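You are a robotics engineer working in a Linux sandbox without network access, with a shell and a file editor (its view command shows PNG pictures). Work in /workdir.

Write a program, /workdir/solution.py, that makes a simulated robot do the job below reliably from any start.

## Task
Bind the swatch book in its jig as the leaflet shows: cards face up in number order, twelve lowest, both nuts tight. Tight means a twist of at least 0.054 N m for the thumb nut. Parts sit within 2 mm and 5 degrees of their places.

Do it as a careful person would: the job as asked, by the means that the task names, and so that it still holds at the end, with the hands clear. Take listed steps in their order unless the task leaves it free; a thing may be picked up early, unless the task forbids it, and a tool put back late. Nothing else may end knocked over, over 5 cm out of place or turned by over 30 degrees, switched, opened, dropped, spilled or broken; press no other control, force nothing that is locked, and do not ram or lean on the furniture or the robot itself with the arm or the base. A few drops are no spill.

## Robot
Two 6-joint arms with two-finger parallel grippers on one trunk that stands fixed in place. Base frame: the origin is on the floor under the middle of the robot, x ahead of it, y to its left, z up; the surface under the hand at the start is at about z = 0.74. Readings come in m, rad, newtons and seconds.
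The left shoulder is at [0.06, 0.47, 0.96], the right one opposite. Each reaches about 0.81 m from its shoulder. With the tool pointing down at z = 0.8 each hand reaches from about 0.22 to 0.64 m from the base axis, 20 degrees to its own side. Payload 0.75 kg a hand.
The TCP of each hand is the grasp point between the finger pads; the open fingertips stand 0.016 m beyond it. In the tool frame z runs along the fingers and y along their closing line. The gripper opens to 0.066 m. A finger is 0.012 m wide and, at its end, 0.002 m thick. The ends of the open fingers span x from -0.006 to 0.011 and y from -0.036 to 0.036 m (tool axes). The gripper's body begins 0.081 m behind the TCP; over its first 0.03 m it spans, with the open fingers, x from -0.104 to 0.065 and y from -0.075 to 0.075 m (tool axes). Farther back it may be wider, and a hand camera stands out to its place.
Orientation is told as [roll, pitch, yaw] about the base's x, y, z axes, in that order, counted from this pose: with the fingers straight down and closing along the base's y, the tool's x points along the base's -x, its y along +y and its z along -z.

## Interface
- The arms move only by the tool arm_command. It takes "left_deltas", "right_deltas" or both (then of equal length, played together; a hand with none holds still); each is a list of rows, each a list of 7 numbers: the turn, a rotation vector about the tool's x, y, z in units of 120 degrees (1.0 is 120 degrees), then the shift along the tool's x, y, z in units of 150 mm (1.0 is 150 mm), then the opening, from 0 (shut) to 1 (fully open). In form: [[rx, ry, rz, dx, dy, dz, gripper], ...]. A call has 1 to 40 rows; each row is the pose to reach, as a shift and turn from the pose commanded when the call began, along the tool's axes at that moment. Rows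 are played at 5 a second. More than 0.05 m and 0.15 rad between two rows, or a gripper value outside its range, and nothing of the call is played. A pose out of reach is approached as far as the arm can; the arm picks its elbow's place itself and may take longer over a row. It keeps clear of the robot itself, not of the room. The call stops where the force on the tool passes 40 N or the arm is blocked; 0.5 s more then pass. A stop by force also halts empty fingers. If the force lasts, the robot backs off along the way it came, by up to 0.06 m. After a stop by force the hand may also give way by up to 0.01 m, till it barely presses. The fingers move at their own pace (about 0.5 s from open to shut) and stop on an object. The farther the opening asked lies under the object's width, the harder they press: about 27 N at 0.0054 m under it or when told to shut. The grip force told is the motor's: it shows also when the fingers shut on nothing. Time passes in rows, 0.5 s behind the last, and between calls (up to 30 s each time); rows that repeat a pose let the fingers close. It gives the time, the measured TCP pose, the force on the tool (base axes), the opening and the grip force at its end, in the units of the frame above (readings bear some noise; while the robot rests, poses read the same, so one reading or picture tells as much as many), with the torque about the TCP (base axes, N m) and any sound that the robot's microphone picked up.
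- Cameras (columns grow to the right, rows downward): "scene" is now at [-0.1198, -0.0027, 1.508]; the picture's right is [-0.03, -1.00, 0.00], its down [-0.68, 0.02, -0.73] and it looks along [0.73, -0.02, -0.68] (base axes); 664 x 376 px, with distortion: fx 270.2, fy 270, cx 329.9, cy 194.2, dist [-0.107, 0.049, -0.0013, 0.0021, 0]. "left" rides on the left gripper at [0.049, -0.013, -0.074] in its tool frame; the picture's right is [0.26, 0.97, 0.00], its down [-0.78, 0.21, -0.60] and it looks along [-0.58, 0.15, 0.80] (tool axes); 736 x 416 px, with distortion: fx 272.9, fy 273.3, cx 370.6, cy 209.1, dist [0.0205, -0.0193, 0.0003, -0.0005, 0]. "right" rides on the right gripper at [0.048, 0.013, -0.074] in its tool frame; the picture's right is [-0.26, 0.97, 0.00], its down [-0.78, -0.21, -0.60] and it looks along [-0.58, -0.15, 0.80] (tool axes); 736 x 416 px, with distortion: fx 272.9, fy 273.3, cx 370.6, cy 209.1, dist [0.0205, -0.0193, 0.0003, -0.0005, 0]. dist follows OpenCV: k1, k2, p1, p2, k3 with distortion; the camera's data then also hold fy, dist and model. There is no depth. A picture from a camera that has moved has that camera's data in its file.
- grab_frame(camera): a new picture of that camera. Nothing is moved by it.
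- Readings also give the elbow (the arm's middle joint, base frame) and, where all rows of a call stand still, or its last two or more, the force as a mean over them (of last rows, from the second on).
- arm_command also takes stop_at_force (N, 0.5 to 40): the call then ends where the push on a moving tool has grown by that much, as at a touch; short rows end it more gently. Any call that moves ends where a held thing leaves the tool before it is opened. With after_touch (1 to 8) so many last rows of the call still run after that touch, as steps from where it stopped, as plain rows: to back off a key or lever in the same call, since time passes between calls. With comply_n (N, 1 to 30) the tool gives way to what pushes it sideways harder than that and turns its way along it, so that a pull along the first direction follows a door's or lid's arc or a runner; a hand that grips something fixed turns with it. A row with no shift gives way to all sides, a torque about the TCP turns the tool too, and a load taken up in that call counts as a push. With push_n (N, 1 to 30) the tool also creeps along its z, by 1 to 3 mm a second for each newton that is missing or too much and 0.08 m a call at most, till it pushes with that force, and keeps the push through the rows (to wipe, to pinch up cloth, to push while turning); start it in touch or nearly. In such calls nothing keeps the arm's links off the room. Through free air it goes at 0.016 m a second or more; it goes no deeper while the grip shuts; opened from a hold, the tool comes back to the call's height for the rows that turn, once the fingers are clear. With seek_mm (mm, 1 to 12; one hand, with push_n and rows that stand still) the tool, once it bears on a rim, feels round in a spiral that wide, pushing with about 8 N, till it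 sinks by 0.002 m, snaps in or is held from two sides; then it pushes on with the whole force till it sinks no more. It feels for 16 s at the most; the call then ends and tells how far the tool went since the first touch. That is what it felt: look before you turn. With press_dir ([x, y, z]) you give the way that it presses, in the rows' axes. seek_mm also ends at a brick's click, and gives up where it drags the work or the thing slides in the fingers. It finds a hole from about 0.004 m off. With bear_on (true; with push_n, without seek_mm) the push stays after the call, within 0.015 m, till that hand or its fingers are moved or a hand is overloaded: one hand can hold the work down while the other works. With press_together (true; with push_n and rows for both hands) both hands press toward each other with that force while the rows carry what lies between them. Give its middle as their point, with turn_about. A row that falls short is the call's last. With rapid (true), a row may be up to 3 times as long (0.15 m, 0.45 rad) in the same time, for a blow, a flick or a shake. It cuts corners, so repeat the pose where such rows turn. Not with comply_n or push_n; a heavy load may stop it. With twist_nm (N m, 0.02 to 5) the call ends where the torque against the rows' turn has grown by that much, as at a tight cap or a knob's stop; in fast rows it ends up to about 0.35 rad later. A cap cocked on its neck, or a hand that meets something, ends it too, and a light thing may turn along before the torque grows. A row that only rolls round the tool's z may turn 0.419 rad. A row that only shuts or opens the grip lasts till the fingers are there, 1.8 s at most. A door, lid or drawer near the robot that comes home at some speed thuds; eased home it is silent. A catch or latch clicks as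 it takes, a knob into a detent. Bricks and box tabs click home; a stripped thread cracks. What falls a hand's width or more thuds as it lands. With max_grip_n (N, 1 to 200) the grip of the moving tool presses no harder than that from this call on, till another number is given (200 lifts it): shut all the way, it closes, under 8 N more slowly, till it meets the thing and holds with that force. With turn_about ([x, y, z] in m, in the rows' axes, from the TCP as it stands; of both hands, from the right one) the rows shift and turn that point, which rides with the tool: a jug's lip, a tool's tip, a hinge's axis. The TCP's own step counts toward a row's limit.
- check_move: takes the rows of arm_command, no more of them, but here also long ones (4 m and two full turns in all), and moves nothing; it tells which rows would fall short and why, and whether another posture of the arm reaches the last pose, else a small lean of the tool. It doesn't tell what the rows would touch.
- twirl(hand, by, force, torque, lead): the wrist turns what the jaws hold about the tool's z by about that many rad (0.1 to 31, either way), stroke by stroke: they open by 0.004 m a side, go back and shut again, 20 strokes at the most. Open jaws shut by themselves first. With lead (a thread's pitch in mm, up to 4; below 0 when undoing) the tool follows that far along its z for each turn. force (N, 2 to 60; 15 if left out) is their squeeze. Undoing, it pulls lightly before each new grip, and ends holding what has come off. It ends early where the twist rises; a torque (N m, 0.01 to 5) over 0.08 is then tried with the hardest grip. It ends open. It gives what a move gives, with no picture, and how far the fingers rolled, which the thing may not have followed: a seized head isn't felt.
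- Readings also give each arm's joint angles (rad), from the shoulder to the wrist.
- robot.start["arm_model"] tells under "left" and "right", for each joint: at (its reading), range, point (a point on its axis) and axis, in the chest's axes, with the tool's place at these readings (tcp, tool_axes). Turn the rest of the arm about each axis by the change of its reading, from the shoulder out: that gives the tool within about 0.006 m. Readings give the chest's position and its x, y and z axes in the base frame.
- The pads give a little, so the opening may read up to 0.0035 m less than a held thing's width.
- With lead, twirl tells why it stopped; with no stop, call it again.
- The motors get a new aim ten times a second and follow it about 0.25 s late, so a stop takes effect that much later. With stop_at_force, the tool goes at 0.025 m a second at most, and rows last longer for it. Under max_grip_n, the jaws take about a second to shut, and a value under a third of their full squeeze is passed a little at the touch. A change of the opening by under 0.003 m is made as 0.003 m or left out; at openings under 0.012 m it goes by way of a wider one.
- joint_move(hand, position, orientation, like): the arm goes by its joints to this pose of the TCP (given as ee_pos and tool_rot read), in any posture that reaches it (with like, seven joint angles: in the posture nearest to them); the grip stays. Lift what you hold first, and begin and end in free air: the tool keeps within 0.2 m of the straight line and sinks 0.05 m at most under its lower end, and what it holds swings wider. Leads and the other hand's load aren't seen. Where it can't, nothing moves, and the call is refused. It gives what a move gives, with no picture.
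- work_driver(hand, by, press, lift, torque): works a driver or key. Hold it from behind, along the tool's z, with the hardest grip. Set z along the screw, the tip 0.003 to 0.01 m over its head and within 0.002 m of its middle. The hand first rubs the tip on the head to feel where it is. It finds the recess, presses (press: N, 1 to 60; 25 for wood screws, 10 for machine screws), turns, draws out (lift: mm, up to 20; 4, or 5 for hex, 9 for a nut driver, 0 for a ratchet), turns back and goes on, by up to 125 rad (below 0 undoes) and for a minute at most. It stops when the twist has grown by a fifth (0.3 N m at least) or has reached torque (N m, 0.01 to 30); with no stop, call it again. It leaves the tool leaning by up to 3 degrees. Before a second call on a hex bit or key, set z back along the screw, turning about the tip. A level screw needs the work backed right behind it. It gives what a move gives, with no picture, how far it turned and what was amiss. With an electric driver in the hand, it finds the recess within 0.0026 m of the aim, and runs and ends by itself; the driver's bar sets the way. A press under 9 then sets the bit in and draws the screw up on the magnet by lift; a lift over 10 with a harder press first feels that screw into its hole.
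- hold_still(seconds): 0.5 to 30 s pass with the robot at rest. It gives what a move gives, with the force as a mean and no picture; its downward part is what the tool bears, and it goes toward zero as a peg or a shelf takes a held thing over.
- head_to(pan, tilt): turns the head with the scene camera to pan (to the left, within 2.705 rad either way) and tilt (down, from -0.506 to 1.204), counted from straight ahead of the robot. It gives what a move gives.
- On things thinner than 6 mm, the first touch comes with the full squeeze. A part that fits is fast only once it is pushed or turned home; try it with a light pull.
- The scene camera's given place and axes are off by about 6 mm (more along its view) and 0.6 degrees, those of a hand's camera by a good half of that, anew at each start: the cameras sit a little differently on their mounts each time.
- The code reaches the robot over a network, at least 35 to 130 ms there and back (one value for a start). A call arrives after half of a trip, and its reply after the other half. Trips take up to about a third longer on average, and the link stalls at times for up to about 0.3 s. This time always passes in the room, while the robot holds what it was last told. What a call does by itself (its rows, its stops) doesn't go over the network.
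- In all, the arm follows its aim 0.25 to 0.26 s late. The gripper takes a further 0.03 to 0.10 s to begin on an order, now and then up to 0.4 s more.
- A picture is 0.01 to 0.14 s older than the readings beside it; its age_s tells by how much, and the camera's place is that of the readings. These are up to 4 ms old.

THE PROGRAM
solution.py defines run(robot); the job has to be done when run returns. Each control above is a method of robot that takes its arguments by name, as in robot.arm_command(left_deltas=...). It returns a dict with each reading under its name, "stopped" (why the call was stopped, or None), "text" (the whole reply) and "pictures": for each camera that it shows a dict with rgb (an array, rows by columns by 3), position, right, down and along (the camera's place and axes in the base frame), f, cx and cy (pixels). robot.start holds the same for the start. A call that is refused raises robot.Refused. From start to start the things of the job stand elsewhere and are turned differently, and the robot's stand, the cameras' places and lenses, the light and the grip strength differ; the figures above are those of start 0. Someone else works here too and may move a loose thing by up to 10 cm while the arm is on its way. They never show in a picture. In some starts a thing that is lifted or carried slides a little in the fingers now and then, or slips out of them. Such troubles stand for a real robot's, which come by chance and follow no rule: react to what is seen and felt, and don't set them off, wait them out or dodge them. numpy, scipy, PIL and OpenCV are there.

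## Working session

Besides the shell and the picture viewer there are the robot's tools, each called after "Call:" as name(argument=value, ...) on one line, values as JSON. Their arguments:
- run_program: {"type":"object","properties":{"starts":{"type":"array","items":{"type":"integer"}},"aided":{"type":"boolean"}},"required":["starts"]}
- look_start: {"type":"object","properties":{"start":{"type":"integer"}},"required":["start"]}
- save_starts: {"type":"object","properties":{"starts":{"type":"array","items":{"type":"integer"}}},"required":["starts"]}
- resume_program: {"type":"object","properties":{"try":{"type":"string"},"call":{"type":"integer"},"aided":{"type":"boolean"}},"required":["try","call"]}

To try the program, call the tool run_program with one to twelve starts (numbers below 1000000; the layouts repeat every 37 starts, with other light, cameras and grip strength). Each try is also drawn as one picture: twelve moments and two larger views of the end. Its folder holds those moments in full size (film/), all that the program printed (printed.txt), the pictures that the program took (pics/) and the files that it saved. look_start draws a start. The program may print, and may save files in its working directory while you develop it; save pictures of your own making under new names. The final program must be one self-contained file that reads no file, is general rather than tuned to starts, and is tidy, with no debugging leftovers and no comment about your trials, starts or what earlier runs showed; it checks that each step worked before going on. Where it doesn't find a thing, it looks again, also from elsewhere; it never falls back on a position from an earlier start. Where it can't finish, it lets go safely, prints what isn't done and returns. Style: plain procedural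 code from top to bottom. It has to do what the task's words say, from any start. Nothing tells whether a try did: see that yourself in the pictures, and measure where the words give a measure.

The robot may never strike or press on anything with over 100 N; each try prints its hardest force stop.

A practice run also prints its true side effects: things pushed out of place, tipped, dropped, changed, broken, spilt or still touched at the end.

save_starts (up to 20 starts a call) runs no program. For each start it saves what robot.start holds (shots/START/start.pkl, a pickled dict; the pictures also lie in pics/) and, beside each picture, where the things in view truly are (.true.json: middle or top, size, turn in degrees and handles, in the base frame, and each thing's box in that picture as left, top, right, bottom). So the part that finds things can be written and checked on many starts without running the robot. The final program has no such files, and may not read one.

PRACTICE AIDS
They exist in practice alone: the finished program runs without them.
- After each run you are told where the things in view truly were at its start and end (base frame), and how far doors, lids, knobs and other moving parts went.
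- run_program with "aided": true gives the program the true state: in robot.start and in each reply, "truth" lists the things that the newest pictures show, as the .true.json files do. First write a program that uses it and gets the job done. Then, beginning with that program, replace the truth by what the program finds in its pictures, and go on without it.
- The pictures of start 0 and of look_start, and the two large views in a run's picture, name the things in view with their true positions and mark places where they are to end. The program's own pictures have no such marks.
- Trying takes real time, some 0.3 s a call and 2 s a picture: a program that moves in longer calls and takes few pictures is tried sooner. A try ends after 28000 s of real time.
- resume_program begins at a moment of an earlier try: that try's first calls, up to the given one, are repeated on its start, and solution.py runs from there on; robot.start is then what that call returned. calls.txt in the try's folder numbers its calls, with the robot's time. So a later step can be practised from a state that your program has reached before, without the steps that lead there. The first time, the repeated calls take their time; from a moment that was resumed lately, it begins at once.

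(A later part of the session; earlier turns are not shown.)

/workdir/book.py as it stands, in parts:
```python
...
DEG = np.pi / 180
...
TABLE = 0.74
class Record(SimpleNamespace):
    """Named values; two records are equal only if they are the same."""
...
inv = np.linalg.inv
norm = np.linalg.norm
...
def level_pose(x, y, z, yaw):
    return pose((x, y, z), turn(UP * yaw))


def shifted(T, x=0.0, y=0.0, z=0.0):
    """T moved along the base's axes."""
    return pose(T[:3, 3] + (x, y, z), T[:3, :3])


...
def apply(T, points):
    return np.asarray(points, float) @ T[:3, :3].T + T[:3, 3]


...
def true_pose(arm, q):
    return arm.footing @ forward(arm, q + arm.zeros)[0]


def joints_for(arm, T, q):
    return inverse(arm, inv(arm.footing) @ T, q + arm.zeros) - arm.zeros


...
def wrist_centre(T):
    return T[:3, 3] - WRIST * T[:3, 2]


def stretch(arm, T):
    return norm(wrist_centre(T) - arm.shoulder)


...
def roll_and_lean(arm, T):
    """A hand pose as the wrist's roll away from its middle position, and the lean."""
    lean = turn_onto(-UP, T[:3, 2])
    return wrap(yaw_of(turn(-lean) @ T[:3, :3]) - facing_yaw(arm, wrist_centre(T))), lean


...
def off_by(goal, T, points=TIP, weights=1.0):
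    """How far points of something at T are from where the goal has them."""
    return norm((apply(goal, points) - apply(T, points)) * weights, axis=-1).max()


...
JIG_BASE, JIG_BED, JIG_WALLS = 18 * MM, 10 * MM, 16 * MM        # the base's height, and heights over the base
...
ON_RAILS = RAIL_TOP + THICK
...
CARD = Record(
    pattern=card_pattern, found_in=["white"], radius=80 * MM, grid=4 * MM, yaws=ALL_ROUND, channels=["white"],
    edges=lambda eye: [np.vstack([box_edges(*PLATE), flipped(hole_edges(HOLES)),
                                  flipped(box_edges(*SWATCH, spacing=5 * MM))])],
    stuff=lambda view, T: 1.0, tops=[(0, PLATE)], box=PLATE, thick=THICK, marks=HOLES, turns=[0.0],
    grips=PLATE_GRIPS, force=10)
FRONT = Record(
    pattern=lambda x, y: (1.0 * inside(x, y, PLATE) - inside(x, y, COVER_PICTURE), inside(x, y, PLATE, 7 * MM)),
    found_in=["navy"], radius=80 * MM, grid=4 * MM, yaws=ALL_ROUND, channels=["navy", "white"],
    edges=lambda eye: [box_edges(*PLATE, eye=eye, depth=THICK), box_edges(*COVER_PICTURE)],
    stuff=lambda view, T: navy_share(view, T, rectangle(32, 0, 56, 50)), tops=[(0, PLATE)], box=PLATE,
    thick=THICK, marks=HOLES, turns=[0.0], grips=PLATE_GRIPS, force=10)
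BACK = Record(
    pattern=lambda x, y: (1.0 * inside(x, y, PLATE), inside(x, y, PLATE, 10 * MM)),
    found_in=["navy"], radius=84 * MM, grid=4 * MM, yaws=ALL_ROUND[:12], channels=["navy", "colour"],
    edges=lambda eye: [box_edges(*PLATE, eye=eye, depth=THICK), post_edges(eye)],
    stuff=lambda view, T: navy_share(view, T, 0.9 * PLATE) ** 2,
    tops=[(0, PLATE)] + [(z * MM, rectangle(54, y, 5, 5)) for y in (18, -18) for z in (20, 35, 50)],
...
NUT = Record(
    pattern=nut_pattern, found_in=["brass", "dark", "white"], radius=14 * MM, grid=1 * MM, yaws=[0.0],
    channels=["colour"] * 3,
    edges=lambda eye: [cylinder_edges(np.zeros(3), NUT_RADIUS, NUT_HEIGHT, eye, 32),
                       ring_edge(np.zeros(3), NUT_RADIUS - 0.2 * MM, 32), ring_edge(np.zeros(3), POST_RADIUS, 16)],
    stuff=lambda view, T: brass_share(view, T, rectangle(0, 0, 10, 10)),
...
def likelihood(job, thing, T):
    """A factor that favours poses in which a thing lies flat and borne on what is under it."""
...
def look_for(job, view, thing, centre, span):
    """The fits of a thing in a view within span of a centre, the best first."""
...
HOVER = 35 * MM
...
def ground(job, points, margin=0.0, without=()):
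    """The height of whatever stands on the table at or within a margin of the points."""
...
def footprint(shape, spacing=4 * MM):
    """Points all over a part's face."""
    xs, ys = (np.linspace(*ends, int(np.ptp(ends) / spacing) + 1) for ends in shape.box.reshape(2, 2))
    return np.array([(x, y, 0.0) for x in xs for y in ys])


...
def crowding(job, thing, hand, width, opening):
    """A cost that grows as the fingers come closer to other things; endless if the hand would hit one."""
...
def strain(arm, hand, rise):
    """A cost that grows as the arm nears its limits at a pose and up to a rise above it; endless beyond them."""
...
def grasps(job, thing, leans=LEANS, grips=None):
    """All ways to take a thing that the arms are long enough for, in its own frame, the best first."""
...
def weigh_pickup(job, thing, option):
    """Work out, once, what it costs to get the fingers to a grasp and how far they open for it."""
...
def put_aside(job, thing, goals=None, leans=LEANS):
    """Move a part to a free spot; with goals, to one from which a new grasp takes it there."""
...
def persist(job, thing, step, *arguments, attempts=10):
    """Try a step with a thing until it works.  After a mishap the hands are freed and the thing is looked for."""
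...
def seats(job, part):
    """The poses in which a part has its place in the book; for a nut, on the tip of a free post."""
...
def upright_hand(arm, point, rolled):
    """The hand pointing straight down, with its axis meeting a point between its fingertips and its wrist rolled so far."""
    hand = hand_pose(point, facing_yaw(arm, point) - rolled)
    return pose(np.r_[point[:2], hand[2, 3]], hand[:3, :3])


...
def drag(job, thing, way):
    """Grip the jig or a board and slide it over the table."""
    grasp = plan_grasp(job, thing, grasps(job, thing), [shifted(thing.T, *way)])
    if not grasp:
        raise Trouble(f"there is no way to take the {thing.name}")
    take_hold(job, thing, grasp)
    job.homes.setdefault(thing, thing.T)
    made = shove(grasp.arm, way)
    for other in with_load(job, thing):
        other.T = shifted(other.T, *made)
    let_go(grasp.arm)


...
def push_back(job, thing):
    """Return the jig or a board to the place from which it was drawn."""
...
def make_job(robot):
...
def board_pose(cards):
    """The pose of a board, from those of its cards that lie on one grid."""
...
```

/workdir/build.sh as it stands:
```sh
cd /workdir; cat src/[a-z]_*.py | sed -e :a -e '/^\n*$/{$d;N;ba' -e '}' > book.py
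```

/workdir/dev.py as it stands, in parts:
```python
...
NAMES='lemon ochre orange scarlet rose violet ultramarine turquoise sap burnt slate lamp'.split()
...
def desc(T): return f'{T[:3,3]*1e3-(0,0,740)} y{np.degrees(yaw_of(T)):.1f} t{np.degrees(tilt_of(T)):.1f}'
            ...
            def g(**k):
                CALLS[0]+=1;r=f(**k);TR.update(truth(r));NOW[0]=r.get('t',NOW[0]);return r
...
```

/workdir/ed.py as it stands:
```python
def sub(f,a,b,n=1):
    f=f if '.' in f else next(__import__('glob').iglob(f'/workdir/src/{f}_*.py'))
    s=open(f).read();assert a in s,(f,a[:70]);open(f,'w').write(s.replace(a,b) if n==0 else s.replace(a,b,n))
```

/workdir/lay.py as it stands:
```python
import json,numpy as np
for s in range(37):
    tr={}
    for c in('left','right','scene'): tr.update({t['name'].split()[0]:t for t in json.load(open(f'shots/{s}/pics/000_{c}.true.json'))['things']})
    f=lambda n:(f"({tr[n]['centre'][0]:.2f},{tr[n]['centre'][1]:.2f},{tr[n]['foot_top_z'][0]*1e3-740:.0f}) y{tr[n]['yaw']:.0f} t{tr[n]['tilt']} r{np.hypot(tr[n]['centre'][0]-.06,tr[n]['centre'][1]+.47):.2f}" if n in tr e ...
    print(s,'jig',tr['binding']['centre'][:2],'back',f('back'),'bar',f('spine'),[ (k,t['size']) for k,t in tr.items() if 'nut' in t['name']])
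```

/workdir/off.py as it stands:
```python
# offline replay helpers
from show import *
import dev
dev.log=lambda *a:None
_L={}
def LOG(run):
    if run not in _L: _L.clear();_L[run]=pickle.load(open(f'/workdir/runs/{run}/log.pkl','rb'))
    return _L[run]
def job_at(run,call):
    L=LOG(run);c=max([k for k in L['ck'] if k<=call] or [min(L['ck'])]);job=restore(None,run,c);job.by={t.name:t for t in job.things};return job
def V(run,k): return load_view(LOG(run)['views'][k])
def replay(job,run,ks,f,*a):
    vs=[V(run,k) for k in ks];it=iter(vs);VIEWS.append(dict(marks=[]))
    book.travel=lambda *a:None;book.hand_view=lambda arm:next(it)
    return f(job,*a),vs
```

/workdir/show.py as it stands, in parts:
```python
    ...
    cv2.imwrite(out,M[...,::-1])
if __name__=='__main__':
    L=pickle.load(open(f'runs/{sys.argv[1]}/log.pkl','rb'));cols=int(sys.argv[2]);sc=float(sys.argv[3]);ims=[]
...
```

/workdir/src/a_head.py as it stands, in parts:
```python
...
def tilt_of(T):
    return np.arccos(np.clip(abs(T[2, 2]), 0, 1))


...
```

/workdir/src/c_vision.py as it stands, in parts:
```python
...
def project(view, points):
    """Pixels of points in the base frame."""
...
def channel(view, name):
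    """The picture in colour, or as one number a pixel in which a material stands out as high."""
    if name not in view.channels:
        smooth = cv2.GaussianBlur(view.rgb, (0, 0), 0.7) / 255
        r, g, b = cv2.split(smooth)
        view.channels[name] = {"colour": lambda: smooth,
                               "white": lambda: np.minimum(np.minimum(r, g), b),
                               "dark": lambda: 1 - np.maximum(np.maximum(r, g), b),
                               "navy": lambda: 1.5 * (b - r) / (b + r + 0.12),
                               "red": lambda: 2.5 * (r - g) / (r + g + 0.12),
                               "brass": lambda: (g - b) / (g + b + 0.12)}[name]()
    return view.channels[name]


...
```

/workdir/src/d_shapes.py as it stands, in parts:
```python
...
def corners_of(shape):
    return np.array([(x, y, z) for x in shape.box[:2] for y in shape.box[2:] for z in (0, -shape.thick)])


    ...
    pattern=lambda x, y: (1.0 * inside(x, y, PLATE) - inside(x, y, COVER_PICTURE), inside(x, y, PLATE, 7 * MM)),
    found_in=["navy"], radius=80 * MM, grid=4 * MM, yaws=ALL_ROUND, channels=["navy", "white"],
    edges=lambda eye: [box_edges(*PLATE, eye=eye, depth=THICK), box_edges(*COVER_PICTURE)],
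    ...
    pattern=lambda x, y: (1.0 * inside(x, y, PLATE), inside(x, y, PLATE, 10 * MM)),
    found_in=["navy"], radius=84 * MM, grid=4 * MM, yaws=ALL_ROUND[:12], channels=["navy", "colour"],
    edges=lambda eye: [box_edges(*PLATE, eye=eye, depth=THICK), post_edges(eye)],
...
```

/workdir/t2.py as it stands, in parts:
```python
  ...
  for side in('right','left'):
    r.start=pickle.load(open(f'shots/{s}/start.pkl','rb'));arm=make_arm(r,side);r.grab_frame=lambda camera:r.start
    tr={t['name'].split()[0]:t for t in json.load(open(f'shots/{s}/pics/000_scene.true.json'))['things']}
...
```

View /workdir/pics/m.png

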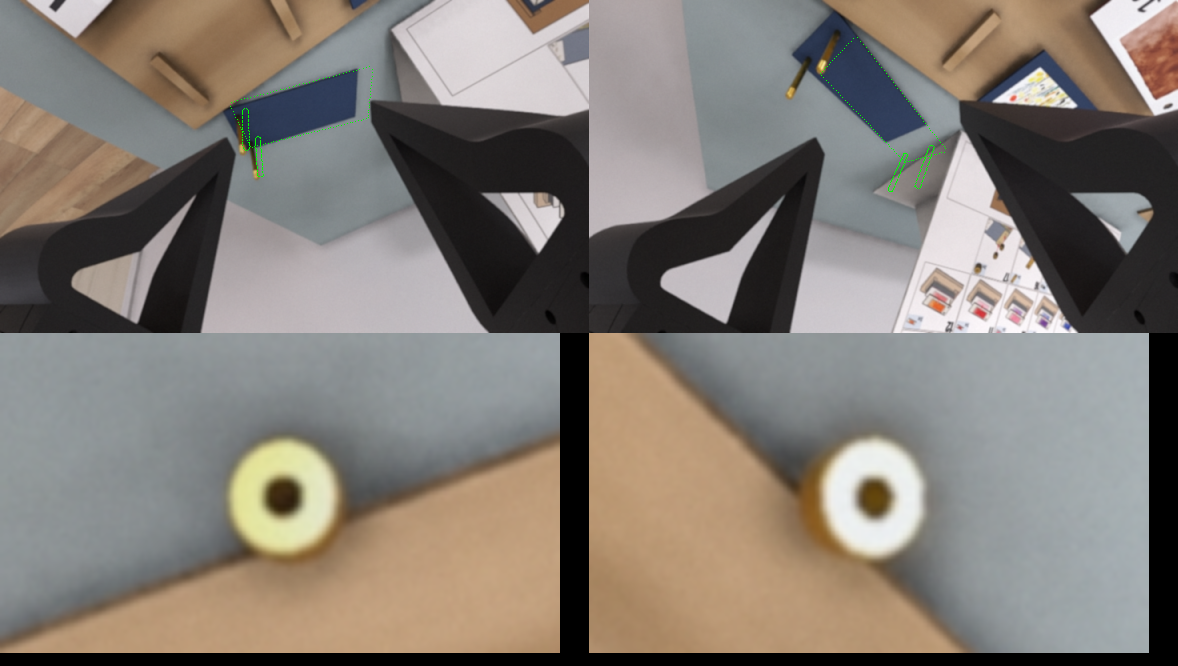

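```bash
cd /workdir && python - <<'EOF'
from ed import sub
sub('c','''                               "red": lambda''','''                               "only navy": lambda: np.clip(channel(view, "navy"), 0.15, 0.45),
                               "red": lambda''')
sub('d','found_in=["navy"], radius=80','found_in=["only navy", "navy"], radius=80')
sub('d','found_in=["navy"], radius=84','found_in=["only navy", "navy"], radius=84')
sub('j','''    if not grasp:
        put_aside(job, part, goals, leans)''','''    if not grasp or (part.shape is NUT and likelihood(job, part, part.T) < 1):
        put_aside(job, part, goals, leans)''')
EOF
sh build.sh; cat > t13.py <<'EOF'
from off import *
for R,c in(('025_start10',302),('025_start3',100),('025_start1',1),('025_start0',1),('025_start27',1)):
  job=job_at(R,c);L=LOG(R)
  n=next(k for k,v in enumerate(L['views']) if v['t']>{'025_start10':526}.get(R,160))
  for t in [job.back,job.front,job.bar]+job.nuts:
    T0=t.T;t.T=None;out=''
    for k in range(20,n):
        v=V(R,k);u=project(v,T0[:3,3]);d=norm(T0[:3,3]-v.T[:3,3])
        if not(30<u[0]<700 and 20<u[1]<400 and d<.36 and v.free[int(u[1]),int(u[0])]): continue
        fs=look_for(job,v,t,T0[:3,3]+(.01,.01,0),.04)
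        ok=fs and off_by(fs[0].T,T0,corners_of(t.shape) if t.shape in(BACK,FRONT) else np.zeros(3))<.012
        out+=f' {k}:'+(f'{fs[0].score*100:.0f}' if fs else '-')+('' if ok else '!')
    t.T=T0;print(R[9:],t.name[:6],out[:200])
EOF
time python t13.py
```

```text
10 back c  20:27! 26:28 27:91 37:32 39:94 40:90 45:93 63:95 64:40! 65:91 105:27! 114:95 115:90 116:88 117:95 122:92 140:92 141:38 142:90
10 front   20:96 21:95 26:95 27:97 35:91 36:97 37:97 39:98 40:97 59:98 61:98 62:87 63:98 66:97 100:67 101:95 103:97 104:98 105:97 106:95 114:98 115:97 136:98 138:98 139:97 140:98
10 spine   28:88 29:88 30:91 33:86 34:47 41:12! 42:77 59:73 67:89 97:97! 99:89 100:79 102:64 103:85 111:88 118:13! 119:69 136:78
10 first   28:94 29:76 31:94 32:94 34:83 44:95 69:94 70:97 86:74 102:65 104:50 111:94 121:94
10 second  28:94 29:50 32:52 33:86 34:83 41:90 49:54 60:84 67:71 86:89 97:94! 103:67 111:85 118:79 126:52 137:62
3 back c  26:82 27:53 37:44! 38:47!
3 front   20:97 21:97 22:93 23:98 25:98 26:88 28:98 29:98 32:98 33:97 34:97 35:97 36:97 38:98 39:97 40:94
3 spine   20:94 41:96 42:97
3 first   25:94 30:94 31:92 37:80
3 second  21:50 41:40
1 back c  20:36 34:22! 35:89 36:60 37:89
1 front   20:97 21:97 26:98 31:98 32:98 35:93
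1 spine   20:80 21:88 23:86! 24:80 25:88 26:82 27:89
1 first   20:44 22:94 23:62 25:95 27:49 28:94 29:94 38:94 39:82
1 second  30:94 33:94 34:94 40:84
0 back c  29:89 34:90 35:91 37:80 40:88
0 front   20:97 21:90 22:89 23:97 28:89 29:98 31:93 33:88 34:97 35:97 36:91 40:98
0 spine   22:97 24:97 25:97 30:97 32:96 38:94 39:97
0 first   20:88 24:97 28:88 33:94 38:94 39:95
0 second  24:94 25:68 38:95
27 back c  26:80 30:85 31:80 32:79 33:43 34:56 35:40! 37:60
27 front   20:97 21:97 25:96 26:97 27:90 35:98 36:93 37:98
27 spine   28:88 29:91
27 first   30:94 33:94 34:94 39:76
27 second  21:44 28:83 38:94 39:95
real	0m50.143s
user	0m49.952s
sys	0m0.251s
```

```bash
cd /workdir && python -c "
import json;print([t for t in json.load(open('shots/17/pics/000_scene.true.json'))['things'] if t['name'][:4] in('back','spin')])"; cat > dry.py <<'EOF'
# kinematic dry run of the planner on true layouts
import sys,json,pickle,time
import book
from book import *
from dev import NAMES
import importlib;importlib.reload(book)
from book import *
def true_job(s,rng):
    job=make_job(Record(start=pickle.load(open(f'shots/{s}/start.pkl','rb'))));tr={}
    for c in('left','right','scene'): tr.update({t['name'].split()[0]:t for t in json.load(open(f'shots/{s}/pics/000_{c}.true.json'))['things']})
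    P=lambda t,z:level_pose(*t['centre'][:2],z,np.radians(t['yaw']+180))
    ref=None
    for c in job.cards+[job.front]:
        t=tr.get(NAMES[c.number-1] if c.number else 'front')
        c.T=P(t,ON_RAILS) if t else None
    if any(c.T is None for c in job.cards+[job.front]) or 'back' not in tr or 'spine' not in tr: return None
    job.jig.T=P(tr['binding'],TABLE+JIG_BASE);jy=job.jig.T[1,3]
    for b,side in zip(job.boards,(1,-1)): b.T=board_pose([c.T for c in job.cards if side*(c.T[1,3]-jy)>0])
    job.boards[1].T=board_pose([c.T for c in job.cards+[job.front] if c.T[1,3]<jy]) if 0 else job.boards[1].T
    job.leaflet.T=level_pose(job.jig.T[0,3]+.19,jy,TABLE,np.pi/2)
    t=tr['back'];job.back.T=P(t,t['foot_top_z'][0]+.003+.065*np.sin(np.radians(t['tilt'])))
    t=tr['spine'];job.bar.T=P(t,t['centre'][2]+.002)
    for n in job.nuts:
        while 1:
            T=level_pose(*job.boards[1].T[:2,3]+rng.uniform(-.22,.22,2),0,0);g=ground(job,apply(T,footprint(NUT)),.002)
            if np.ptp(g)<1e-3 and g.max()<ON_RAILS+.001 and T[0,3]>.27 and T[1,3]>-.6: break
        n.T=shifted(T,z=g.max()+.01)
    return job
EV=[]
def ev(t,g,k=''): EV.append(f"{k}{t.name.replace('card ','').split()[0][:3]}{g.arm.side[0].upper()}"+(f'({g.total:.0f})' if g.total>3 else ''))
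def pick(job,t,g):
    if t.shape is not CARD or g.total>3: ev(t,g)
    g.arm.held,g.arm.in_hand,g.arm.grasp=t,inv(g.hand),g;t.T=None
def set_down(job,arm,spot): arm.held.T,arm.held=spot,None;EV[-1]='~'+EV[-1]
def insert(job,arm,k): arm.held.T=seats(job,arm.held)[k];arm.held=None
def start_nut(job,arm):
    h=upright_hand(arm,seats(job,arm.held)[0][:3,3],-140*DEG)
    if strain(arm,h,.025)>3: EV.append(f'NUTSTRAIN{strain(arm,h,.025):.0f}')
    arm.held.T=shifted(seats(job,arm.held)[0],z=-.007);arm.held=None
def take_hold(job,t,g): ev(t,g,'>');g.arm.T=t.T@g.hand
def shove(arm,way): EV[-1]+=f'{way[0]*1e3:.0f}';return np.array(way)
def reach_for(job,t,g): ev(t,g,'>>')
for n in'pick set_down insert start_nut take_hold shove reach_for'.split(): setattr(book,n,globals()[n])
for n in'tighten locate locate_book let_go move recover'.split(): setattr(book,n,lambda *a,**k:None)
book.print=lambda *a:None
if __name__=='__main__':
  for s in map(int,sys.argv[1:]) if sys.argv[1:] else range(37):
    job=true_job(s,np.random.default_rng(s));EV.clear();t0=time.time()
    if not job: print(s,'incomplete truth');continue
    try:
        persist(job,job.jig,book.draw_jig,attempts=2)
        for p in job.parts: persist(job,p,book.fit_part,p,attempts=4)
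        for t in job.homes: book.push_back(job,t)
    except Trouble as e: EV.append('FAIL '+str(e))
    print(s,f'{time.time()-t0:.0f}s',' '.join(EV),flush=True)
EOF
timeout 550 python dry.py
```

```text
[{'name': 'back cover', 'centre': [0.536, -0.329, 0.776], 'size': [0.13, 0.056, 0.053], 'yaw': -80.0, 'tilt': 20, 'foot_top_z': [0.74, 0.811], 'box': [338, 135, 372, 152]}, {'name': 'spine bar', 'centre': [0.492, -0.059, 0.742], 'size': [0.018, 0.056, 0.004], 'yaw': 98.0, 'tilt': 0, 'foot_top_z': [0.74, 0.744], 'box': [287, 162, 297, 173]}]Traceback (most recent call last):
  File "/workdir/dry.py", line 55, in <module>
    print(s,f'{time.time()-t0:.0f}s',' '.join(EV),flush=True)
    ~~~~~^^^^^^^^^^^^^^^^^^^^^^^^^^^^^^^^^^^^^^^^^^^^^^^^^^^^
TypeError: said() got an unexpected keyword argument 'flush'
```

```bash
cd /workdir && sed -i 's/^EV=\[\]/EV=[]\nfrom builtins import print/' dry.py && timeout 560 python dry.py
```

```text
0 4s ~spiR >jigR-75 bacR(4) ~firR 4L(3) froR spiR firR ~secR secR >>jigR79
1 8s >jigL-80 ~bacR bacR(5) ~spiR 2R(3) froR(4) ~spiR(5) spiL firL ~secR secL >>jigL84
2 8s >jigL-45 ~bacR bacR(3) ~secR ~spiR froR(5) spiR(8) ~firR firL ~secR secL >>jigL49
3 6s ~spiR >jigR-55 bacR ~firR froR spiR firR ~secR secL(3) >>jigR59
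4 6s ~bacR bacR(4) froR spiR(6) ~firR firL ~secR secL
5 6s >jigL-45 ~bacR bacR(3) froR(3) spiR(7) ~firR firL ~secR secL >>jigL49
6 3s >jigL-80 bacR(5) ~secR ~firR 2R(3) froR(4) spiL(8) ~firR firL ~secR secL >>jigL84
7 7s >jigR-105 ~bacR bacR froR spiR firR ~secR secL(3) >>jigR109
8 4s ~spiR ~firR >jigR-100 bacR froR spiR firR secR >>jigR104
9 4s ~firR bacR(5) ~secR froR spiR(5) ~firR firL ~secR secL
10 14s >jigL(4)-95 ~bacR(4) bacR(3) 4L(3) >rigR-50 froR(4) FAIL there is no way to take the spine bar
11 7s >jigL-80 ~bacR(3) bacR(5) 2R(3) froR(3) ~spiR(5) spiL ~firR firL secL >>jigL84
12 12s ~firR >jigR-125 FAIL there is no way to take the back cover
13 6s >jigR-105 ~bacR bacR froR spiR firR ~secR secL(3) >>jigR109
14 15s >jigR-125 ~bacR(4) bacR >lefL-20 ~secR FAIL there is no way to take the card 4
15 3s >jigR-55 bacR froR spiR firR ~secR secL(3) >>jigR59
16 9s >jigL(4)-95 ~bacR(4) bacR(3) ~firR 4L(3) >rigR-30 froR(4) spiR(9) ~firR firL ~secR(4) secL >>jigL99 >rigR30
17 11s bacR 9R(5) ~firR FAIL there is no way to take the card 3
18 6s >jigL-45 bacR(3) ~spiR ~firR froR ~firR spiR(7) ~firL firL ~secR secL >>jigL49
19 13s bacR ~spiR FAIL there is no way to take the card 9
20 5s >jigL-30 ~bacR bacR(5) 2R(3) froR(3) spiL ~firR firL ~secR secL >>jigL34
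21 12s >jigL(4)-95 FAIL there is no way to take the back cover
22 7s >jigR-25 ~bacR bacR ~spiR ~firR froR spiR firR secR >>jigR29
23 5s ~spiR >jigR-105 bacR 4L(4) froR spiR firR ~secR secL(3) >>jigR109
24 4s bacR(4) ~firR froR spiR(7) ~firR firL ~secR secL
25 8s >jigL(4)-95 ~bacR(4) bacR(3) >lefL-20 ~spiR >rigR-50 froR(4) spiR(7) ~firR firL ~secR secL >>jigL99 >lefL20 >rigR50
26 7s >jigL-45 bacR(3) ~spiR ~secR froR ~secR spiR(7) ~firL firL ~secL secL >>jigL49
27 2s >jigL-30 bacR(7) 2R(3) froR(3) spiL ~firR firL ~secR(4) secL >>jigL34
28 3s bacR(4) froR spiL ~firR firL ~secR secL
29 5s >jigR-155 bacR(5) >lefL-30 >rigR-20 froR(4) spiR(4) firR ~secR secL(3) >>jigR159 >lefL30 >rigR20
30 4s bacR(4) froR spiL ~firR firL ~secR secL
31 9s >jigR-155 ~bacR(7) bacR >lefL-20 froR(5) spiR(5) ~firR firR ~secR secL(3) >>jigR159 >lefL20
32 16s >jigR-155 ~bacR(7) bacR >lefL-20 ~spiR ~secR FAIL there is no way to take the card 4
33 5s >jigR-25 bacR ~spiR ~secR ~firR froR spiR firR secR >>jigR29
34 8s >jigL-80 bacR(5) ~spiR 2R(3) froR(3) ~spiR(5) spiL ~firR firL ~secR(4) secL >>jigL84
35 5s >jigR-155 ~bacR(5) bacR >lefL-30 4L(5) >rigR-20 froR(4) spiR FAIL there is no way to take the first nut
36 10s >jigL-80 ~secR ~bacR bacR(5) 2R(3) froR(4) FAIL there is no way to take the spine bar
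```

```bash
cd /workdir && cat > dry2.py <<'EOF'
from dry import *
from dev import desc
for s in map(int,sys.argv[1:]):
    job=true_job(s,np.random.default_rng(s));EV.clear();p=None
    try:
        persist(job,job.jig,book.draw_jig,attempts=2)
        for p in job.parts: persist(job,p,book.fit_part,p,attempts=2)
    except Trouble as e:
        t=next(t for t in job.things if str(e).endswith(t.name));o=grasps(job,t)
        st=[strain(g.arm,t.T@g.hand,HOVER) for g in o];ok=[g for g in o if weigh_pickup(job,t,g)<np.inf]
        print(s,t.name,desc(t.T),'opts',len(o),'reach',np.isfinite(st).sum(),'room',len(ok),[(g.arm.side[0],round(np.degrees(tilt_of(g.hand))),g.firm) for g in ok[:3]],'jig',desc(job.jig.T),'boards',[np.round(b.T[:2,3],3).tolist() for b in job.boards])
        print('   near:',[(x.name,np.round((x.T-t.T)[:3,3]*1e3).tolist()) for x in job.parts if x is not t and norm((x.T-t.T)[:2,3])<.075])
EOF
timeout 500 python dry2.py 10 12 14 17 19 21 32 35 36
```

```text
10 spine bar [ 360. -247.    9.] y141.0 t0.0 opts 340 reach 195 room 0 [] jig [440.  10.  18.] y90.0 t0.0 boards [[0.507, 0.276], [0.478, -0.25]]
   near: []
12 back cover [ 742.  -407.     6.4] y20.0 t0.0 opts 0 reach 0 room 0 [] jig [410. -90.  18.] y90.0 t0.0 boards [[0.523, 0.214], [0.53, -0.344]]
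   near: []
14 card 4 [633. 133.  17.] y91.0 t0.0 opts 0 reach 0 room 0 [] jig [410. -90.  18.] y90.0 t0.0 boards [[0.509, 0.206], [0.52, -0.365]]
   near: []
17 card 3 [230. 362.  17.] y95.0 t0.0 opts 204 reach 0 room 0 [] jig [385.  10.  18.] y90.0 t0.0 boards [[0.359, 0.298], [0.369, -0.265]]
   near: []
19 card 9 [234.  99.  17.] y89.0 t0.0 opts 306 reach 0 room 0 [] jig [385. -90.  18.] y90.0 t0.0 boards [[0.358, 0.172], [0.368, -0.378]]
   near: []
21 back cover [ 738.   -303.     10.92] y39.0 t0.0 opts 0 reach 0 room 0 [] jig [440.  10.  18.] y90.0 t0.0 boards [[0.516, 0.314], [0.538, -0.282]]
   near: []
32 card 4 [624. 140.  17.] y89.0 t0.0 opts 0 reach 0 room 0 [] jig [380. -40.  18.] y90.0 t0.0 boards [[0.502, 0.217], [0.525, -0.306]]
   near: []
35 first nut [ 711.4 -118.4   10. ] y0.0 t0.0 opts 0 reach 0 room 0 [] jig [380. -40.  18.] y90.0 t0.0 boards [[0.492, 0.251], [0.5, -0.315]]
   near: []
36 spine bar [618. -57.   7.] y-96.0 t0.0 opts 4 reach 0 room 0 [] jig [405.  60.  18.] y90.0 t0.0 boards [[0.488, 0.364], [0.47, -0.215]]
   near: []
```

```bash
cd /workdir && cat > t14.py <<'EOF'
from dry import *
job=true_job(36,np.random.default_rng(36));t=job.bar
for g in grasps(job,t,np.arange(-50,51,5)*DEG):
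    if g.depth>.0045: continue
    arm=g.arm;hand=t.T@g.hand;rolled=roll_and_lean(arm,hand)[0];away, sense = wrist_centre(hand) - arm.shoulder, np.sign(arm.axes[0, 2])
    q = joints_for(arm, hand, np.r_[sense * np.arctan2(away[1], away[0]), arm.home[1:3], 0, arm.home[4], -sense * rolled])
    print(round(np.degrees(tilt_of(hand))),np.round(apply(g.hand,TIP)*1e3),f'{stretch(arm,hand):.3f} roll {np.degrees(rolled):.0f}',np.degrees(q).round(),f'{off_by(hand,true_pose(arm,q))*1e3:.1f}',strain(arm,hand,HOVER),crowding(job,t,hand,g.width,g.opening))
print(np.degrees(job.arms[0].limits).round().tolist())
EOF
python t14.py | head -24; python lay.py | awk '{print $1,$6,$7,$8,$9,"|",$11,$12,$13,$14}' | sed 's/(0/(/g;s/,0\./,./g;s/-0\./-./g' | paste - - | cut -c1-190
```

```text
50 [ 0.  0. -0.] 0.587 roll 126 [ 48.  67.  41. -56.  48. -94.] 54.1 inf inf
50 [ 0.  0. -0.] 0.589 roll -53 [ 47.  67.  40. -55.  49.  84.] 55.9 inf inf
45 [  0. -10.  -1.] 0.587 roll 126 [  47.   67.   41.  -48.   50. -100.] 40.3 inf inf
45 [  0. -10.  -1.] 0.589 roll -53 [ 47.  67.  39. -47.  50.  78.] 44.4 inf inf
40 [  0. -20.  -1.] 0.588 roll 127 [  47.   67.   40.  -41.   52. -106.] 31.1 inf inf
40 [  0. -20.  -1.] 0.591 roll -53 [ 47.  67.  38. -40.  53.  72.] 37.9 inf inf
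50 [  0. -10.  -0.] 0.581 roll 125 [ 48.  67.  44. -57.  48. -92.] 35.1 inf inf
50 [  0. -10.  -0.] 0.583 roll -54 [ 48.  67.  43. -56.  48.  87.] 36.1 inf inf
45 [  0. -20.  -1.] 0.581 roll 126 [ 48.  67.  44. -50.  49. -98.] 19.6 inf inf
45 [  0. -20.  -1.] 0.583 roll -54 [ 48.  67.  43. -49.  50.  80.] 22.9 inf inf
50 [  0. -20.  -0.] 0.576 roll 125 [ 49.  67.  48. -59.  48. -89.] 16.6 inf inf
50 [  0. -20.  -0.] 0.577 roll -55 [ 49.  67.  46. -58.  48.  89.] 16.8 inf inf
[[-175.0, 175.0], [-104.0, 70.0], [2.0, 178.0], [-175.0, 175.0], [-105.0, 126.0], [-175.0, 175.0]]
0 (.68,-.38,0) y165 t3 r0.62 | (.33,.00,0) y-99 t0 r0.54	1 (.64,-.31,0) y-175 t9 r0.60 | (.48,-.14,17) y-31 t0 r0.53
2 (.63,-.38,0) y33 t11 r0.57 | (.43,-.38,17) y38 t0 r0.38	3 (.33,-.31,6) y90 t4 r0.31 | (.29,-.08,0) y89 t0 r0.46
4 (.50,-.42,0) y-172 t6 r0.44 | (.62,-.30,0) y38 t0 r0.58	5 (.67,-.38,0) y-1 t7 r0.62 | (.33,-.23,6) y-178 t0 r0.36
6 (.64,-.34,0) y154 t9 r0.59 | (.36,-.17,6) y40 t13 r0.43	7 (.67,-.36,0) y71 t7 r0.62 | (.36,-.43,6) y12 t0 r0.30
8 (.51,-.57,-3) y77 t13 r0.46 | (.32,-.07,0) y158 t0 r0.47	9 (.62,-.35,0) y179 t3 r0.58 | (.39,-.42,0) y-146 t8 r0.34
10 (.74,-.32,0) y70 t0 r0.69 | (.36,-.25,0) y-39 t12 r0.37	11 (.68,-.26,0) y-80 t0 r0.65 | (.33,-.25,6) y-28 t0 r0.35
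12 (.74,-.41,0) y-160 t3 r0.68 | (.43,.04,0) y164 t0 r0.63	13 (.66,-.38,0) y-64 t16 r0.61 | (.32,-.45,6) y149 t0 r0.26
14 (.71,-.48,0) y-139 t7 r0.65 | (.44,-.47,6) y177 t0 r0.38	15 (.62,-.34,0) y-109 t5 r0.58 | (.27,-.34,6) y-165 t0 r0.25
16 (.71,-.39,0) y-90 t7 r0.66 | (.53,-.44,0) y-75 t12 r0.47	17 (.54,-.33,0) y-80 t20 r0.50 | (.49,-.06,0) y98 t0 r0.60
18 (.32,-.39,6) y93 t0 r0.27 | (.54,-.25,17) y57 t0 r0.52	19 (.52,-.43,6) y16 t10 r0.46 | (.41,-.25,17) y33 t0 r0.41
20 (.63,-.28,0) y-14 t7 r0.60 | (.29,.04,0) y-116 t0 r0.56	21 (.74,-.30,0) y-141 t7 r0.70 | (.47,-.16,6) y-137 t20 r0.51
22 (.56,-.37,0) y-177 t10 r0.51 | (.39,-.46,17) y63 t0 r0.33	23 (.59,-.46,0) y161 t13 r0.53 | (.33,-.05,0) y-105 t0 r0.50
24 (.57,-.34,4) y38 t6 r0.53 | (.57,-.09,0) y167 t7 r0.64	25 (.68,-.34,14) y-110 t0 r0.63 | (.50,-.19,17) y-154 t0 r0.52
26 (.31,-.34,6) y-91 t0 r0.28 | (.57,-.19,17) y-150 t0 r0.58	27 (.56,-.38,0) y173 t7 r0.51 | (.28,.10,0) y-161 t0 r0.61
28 (.60,-.39,0) y166 t9 r0.54 | (.30,.04,0) y-106 t0 r0.56	29 (.69,-.46,0) y-144 t5 r0.63 | (.39,-.20,6) y-80 t0 r0.43
30 (.58,-.36,0) y170 t9 r0.53 | (.32,.04,0) y-64 t0 r0.57	31 (.72,-.40,0) y171 t3 r0.67 | (.35,-.30,0) y146 t13 r0.33
32 (.72,-.34,0) y171 t7 r0.67 | (.51,-.42,13) y134 t8 r0.45	33 (.61,-.46,0) y153 t4 r0.55 | (.48,-.50,17) y-106 t0 r0.42
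34 (.60,-.24,0) y-179 t12 r0.59 | (.48,-.07,17) y-96 t0 r0.58	35 (.73,-.37,0) y-85 t0 r0.68 | (.37,-.47,0) y163 t11 r0.31
36 (.67,-.25,0) y14 t7 r0.65 | (.62,-.06,0) y84 t23 r0.69	
```

```bash
cd /workdir; ls; wc -l src/*.py
```

```text
__pycache__
an1.py
an2.py
an3.py
an4.py
an5.py
an6.py
an7.py
an8.py
book.py
boxfit.py
build.sh
col.pkl
dev.py
dry.py
dry2.py
ed.py
fing.pkl
fing.py
lay.py
lg.sh
main_dev.py
mont.py
nz.py
off.py
pics
reach.py
rect.py
res.sh
runs
shots
show.py
solution.py
src
src_v1
start0
t1.py
t10.py
t11.py
t12.py
t13.py
t14.py
t2.py
t3.py
t4.py
t5.py
t6.py
t7.py
t8.py
t9.py
tab.py
tr.sh
vis.py
   99 src/a_head.py
  274 src/b_arm.py
  210 src/c_vision.py
  156 src/d_shapes.py
  114 src/e_survey.py
  193 src/f_find.py
  152 src/g_plan.py
  170 src/h_hand.py
  206 src/i_book.py
  198 src/j_job.py
 1772 total
```

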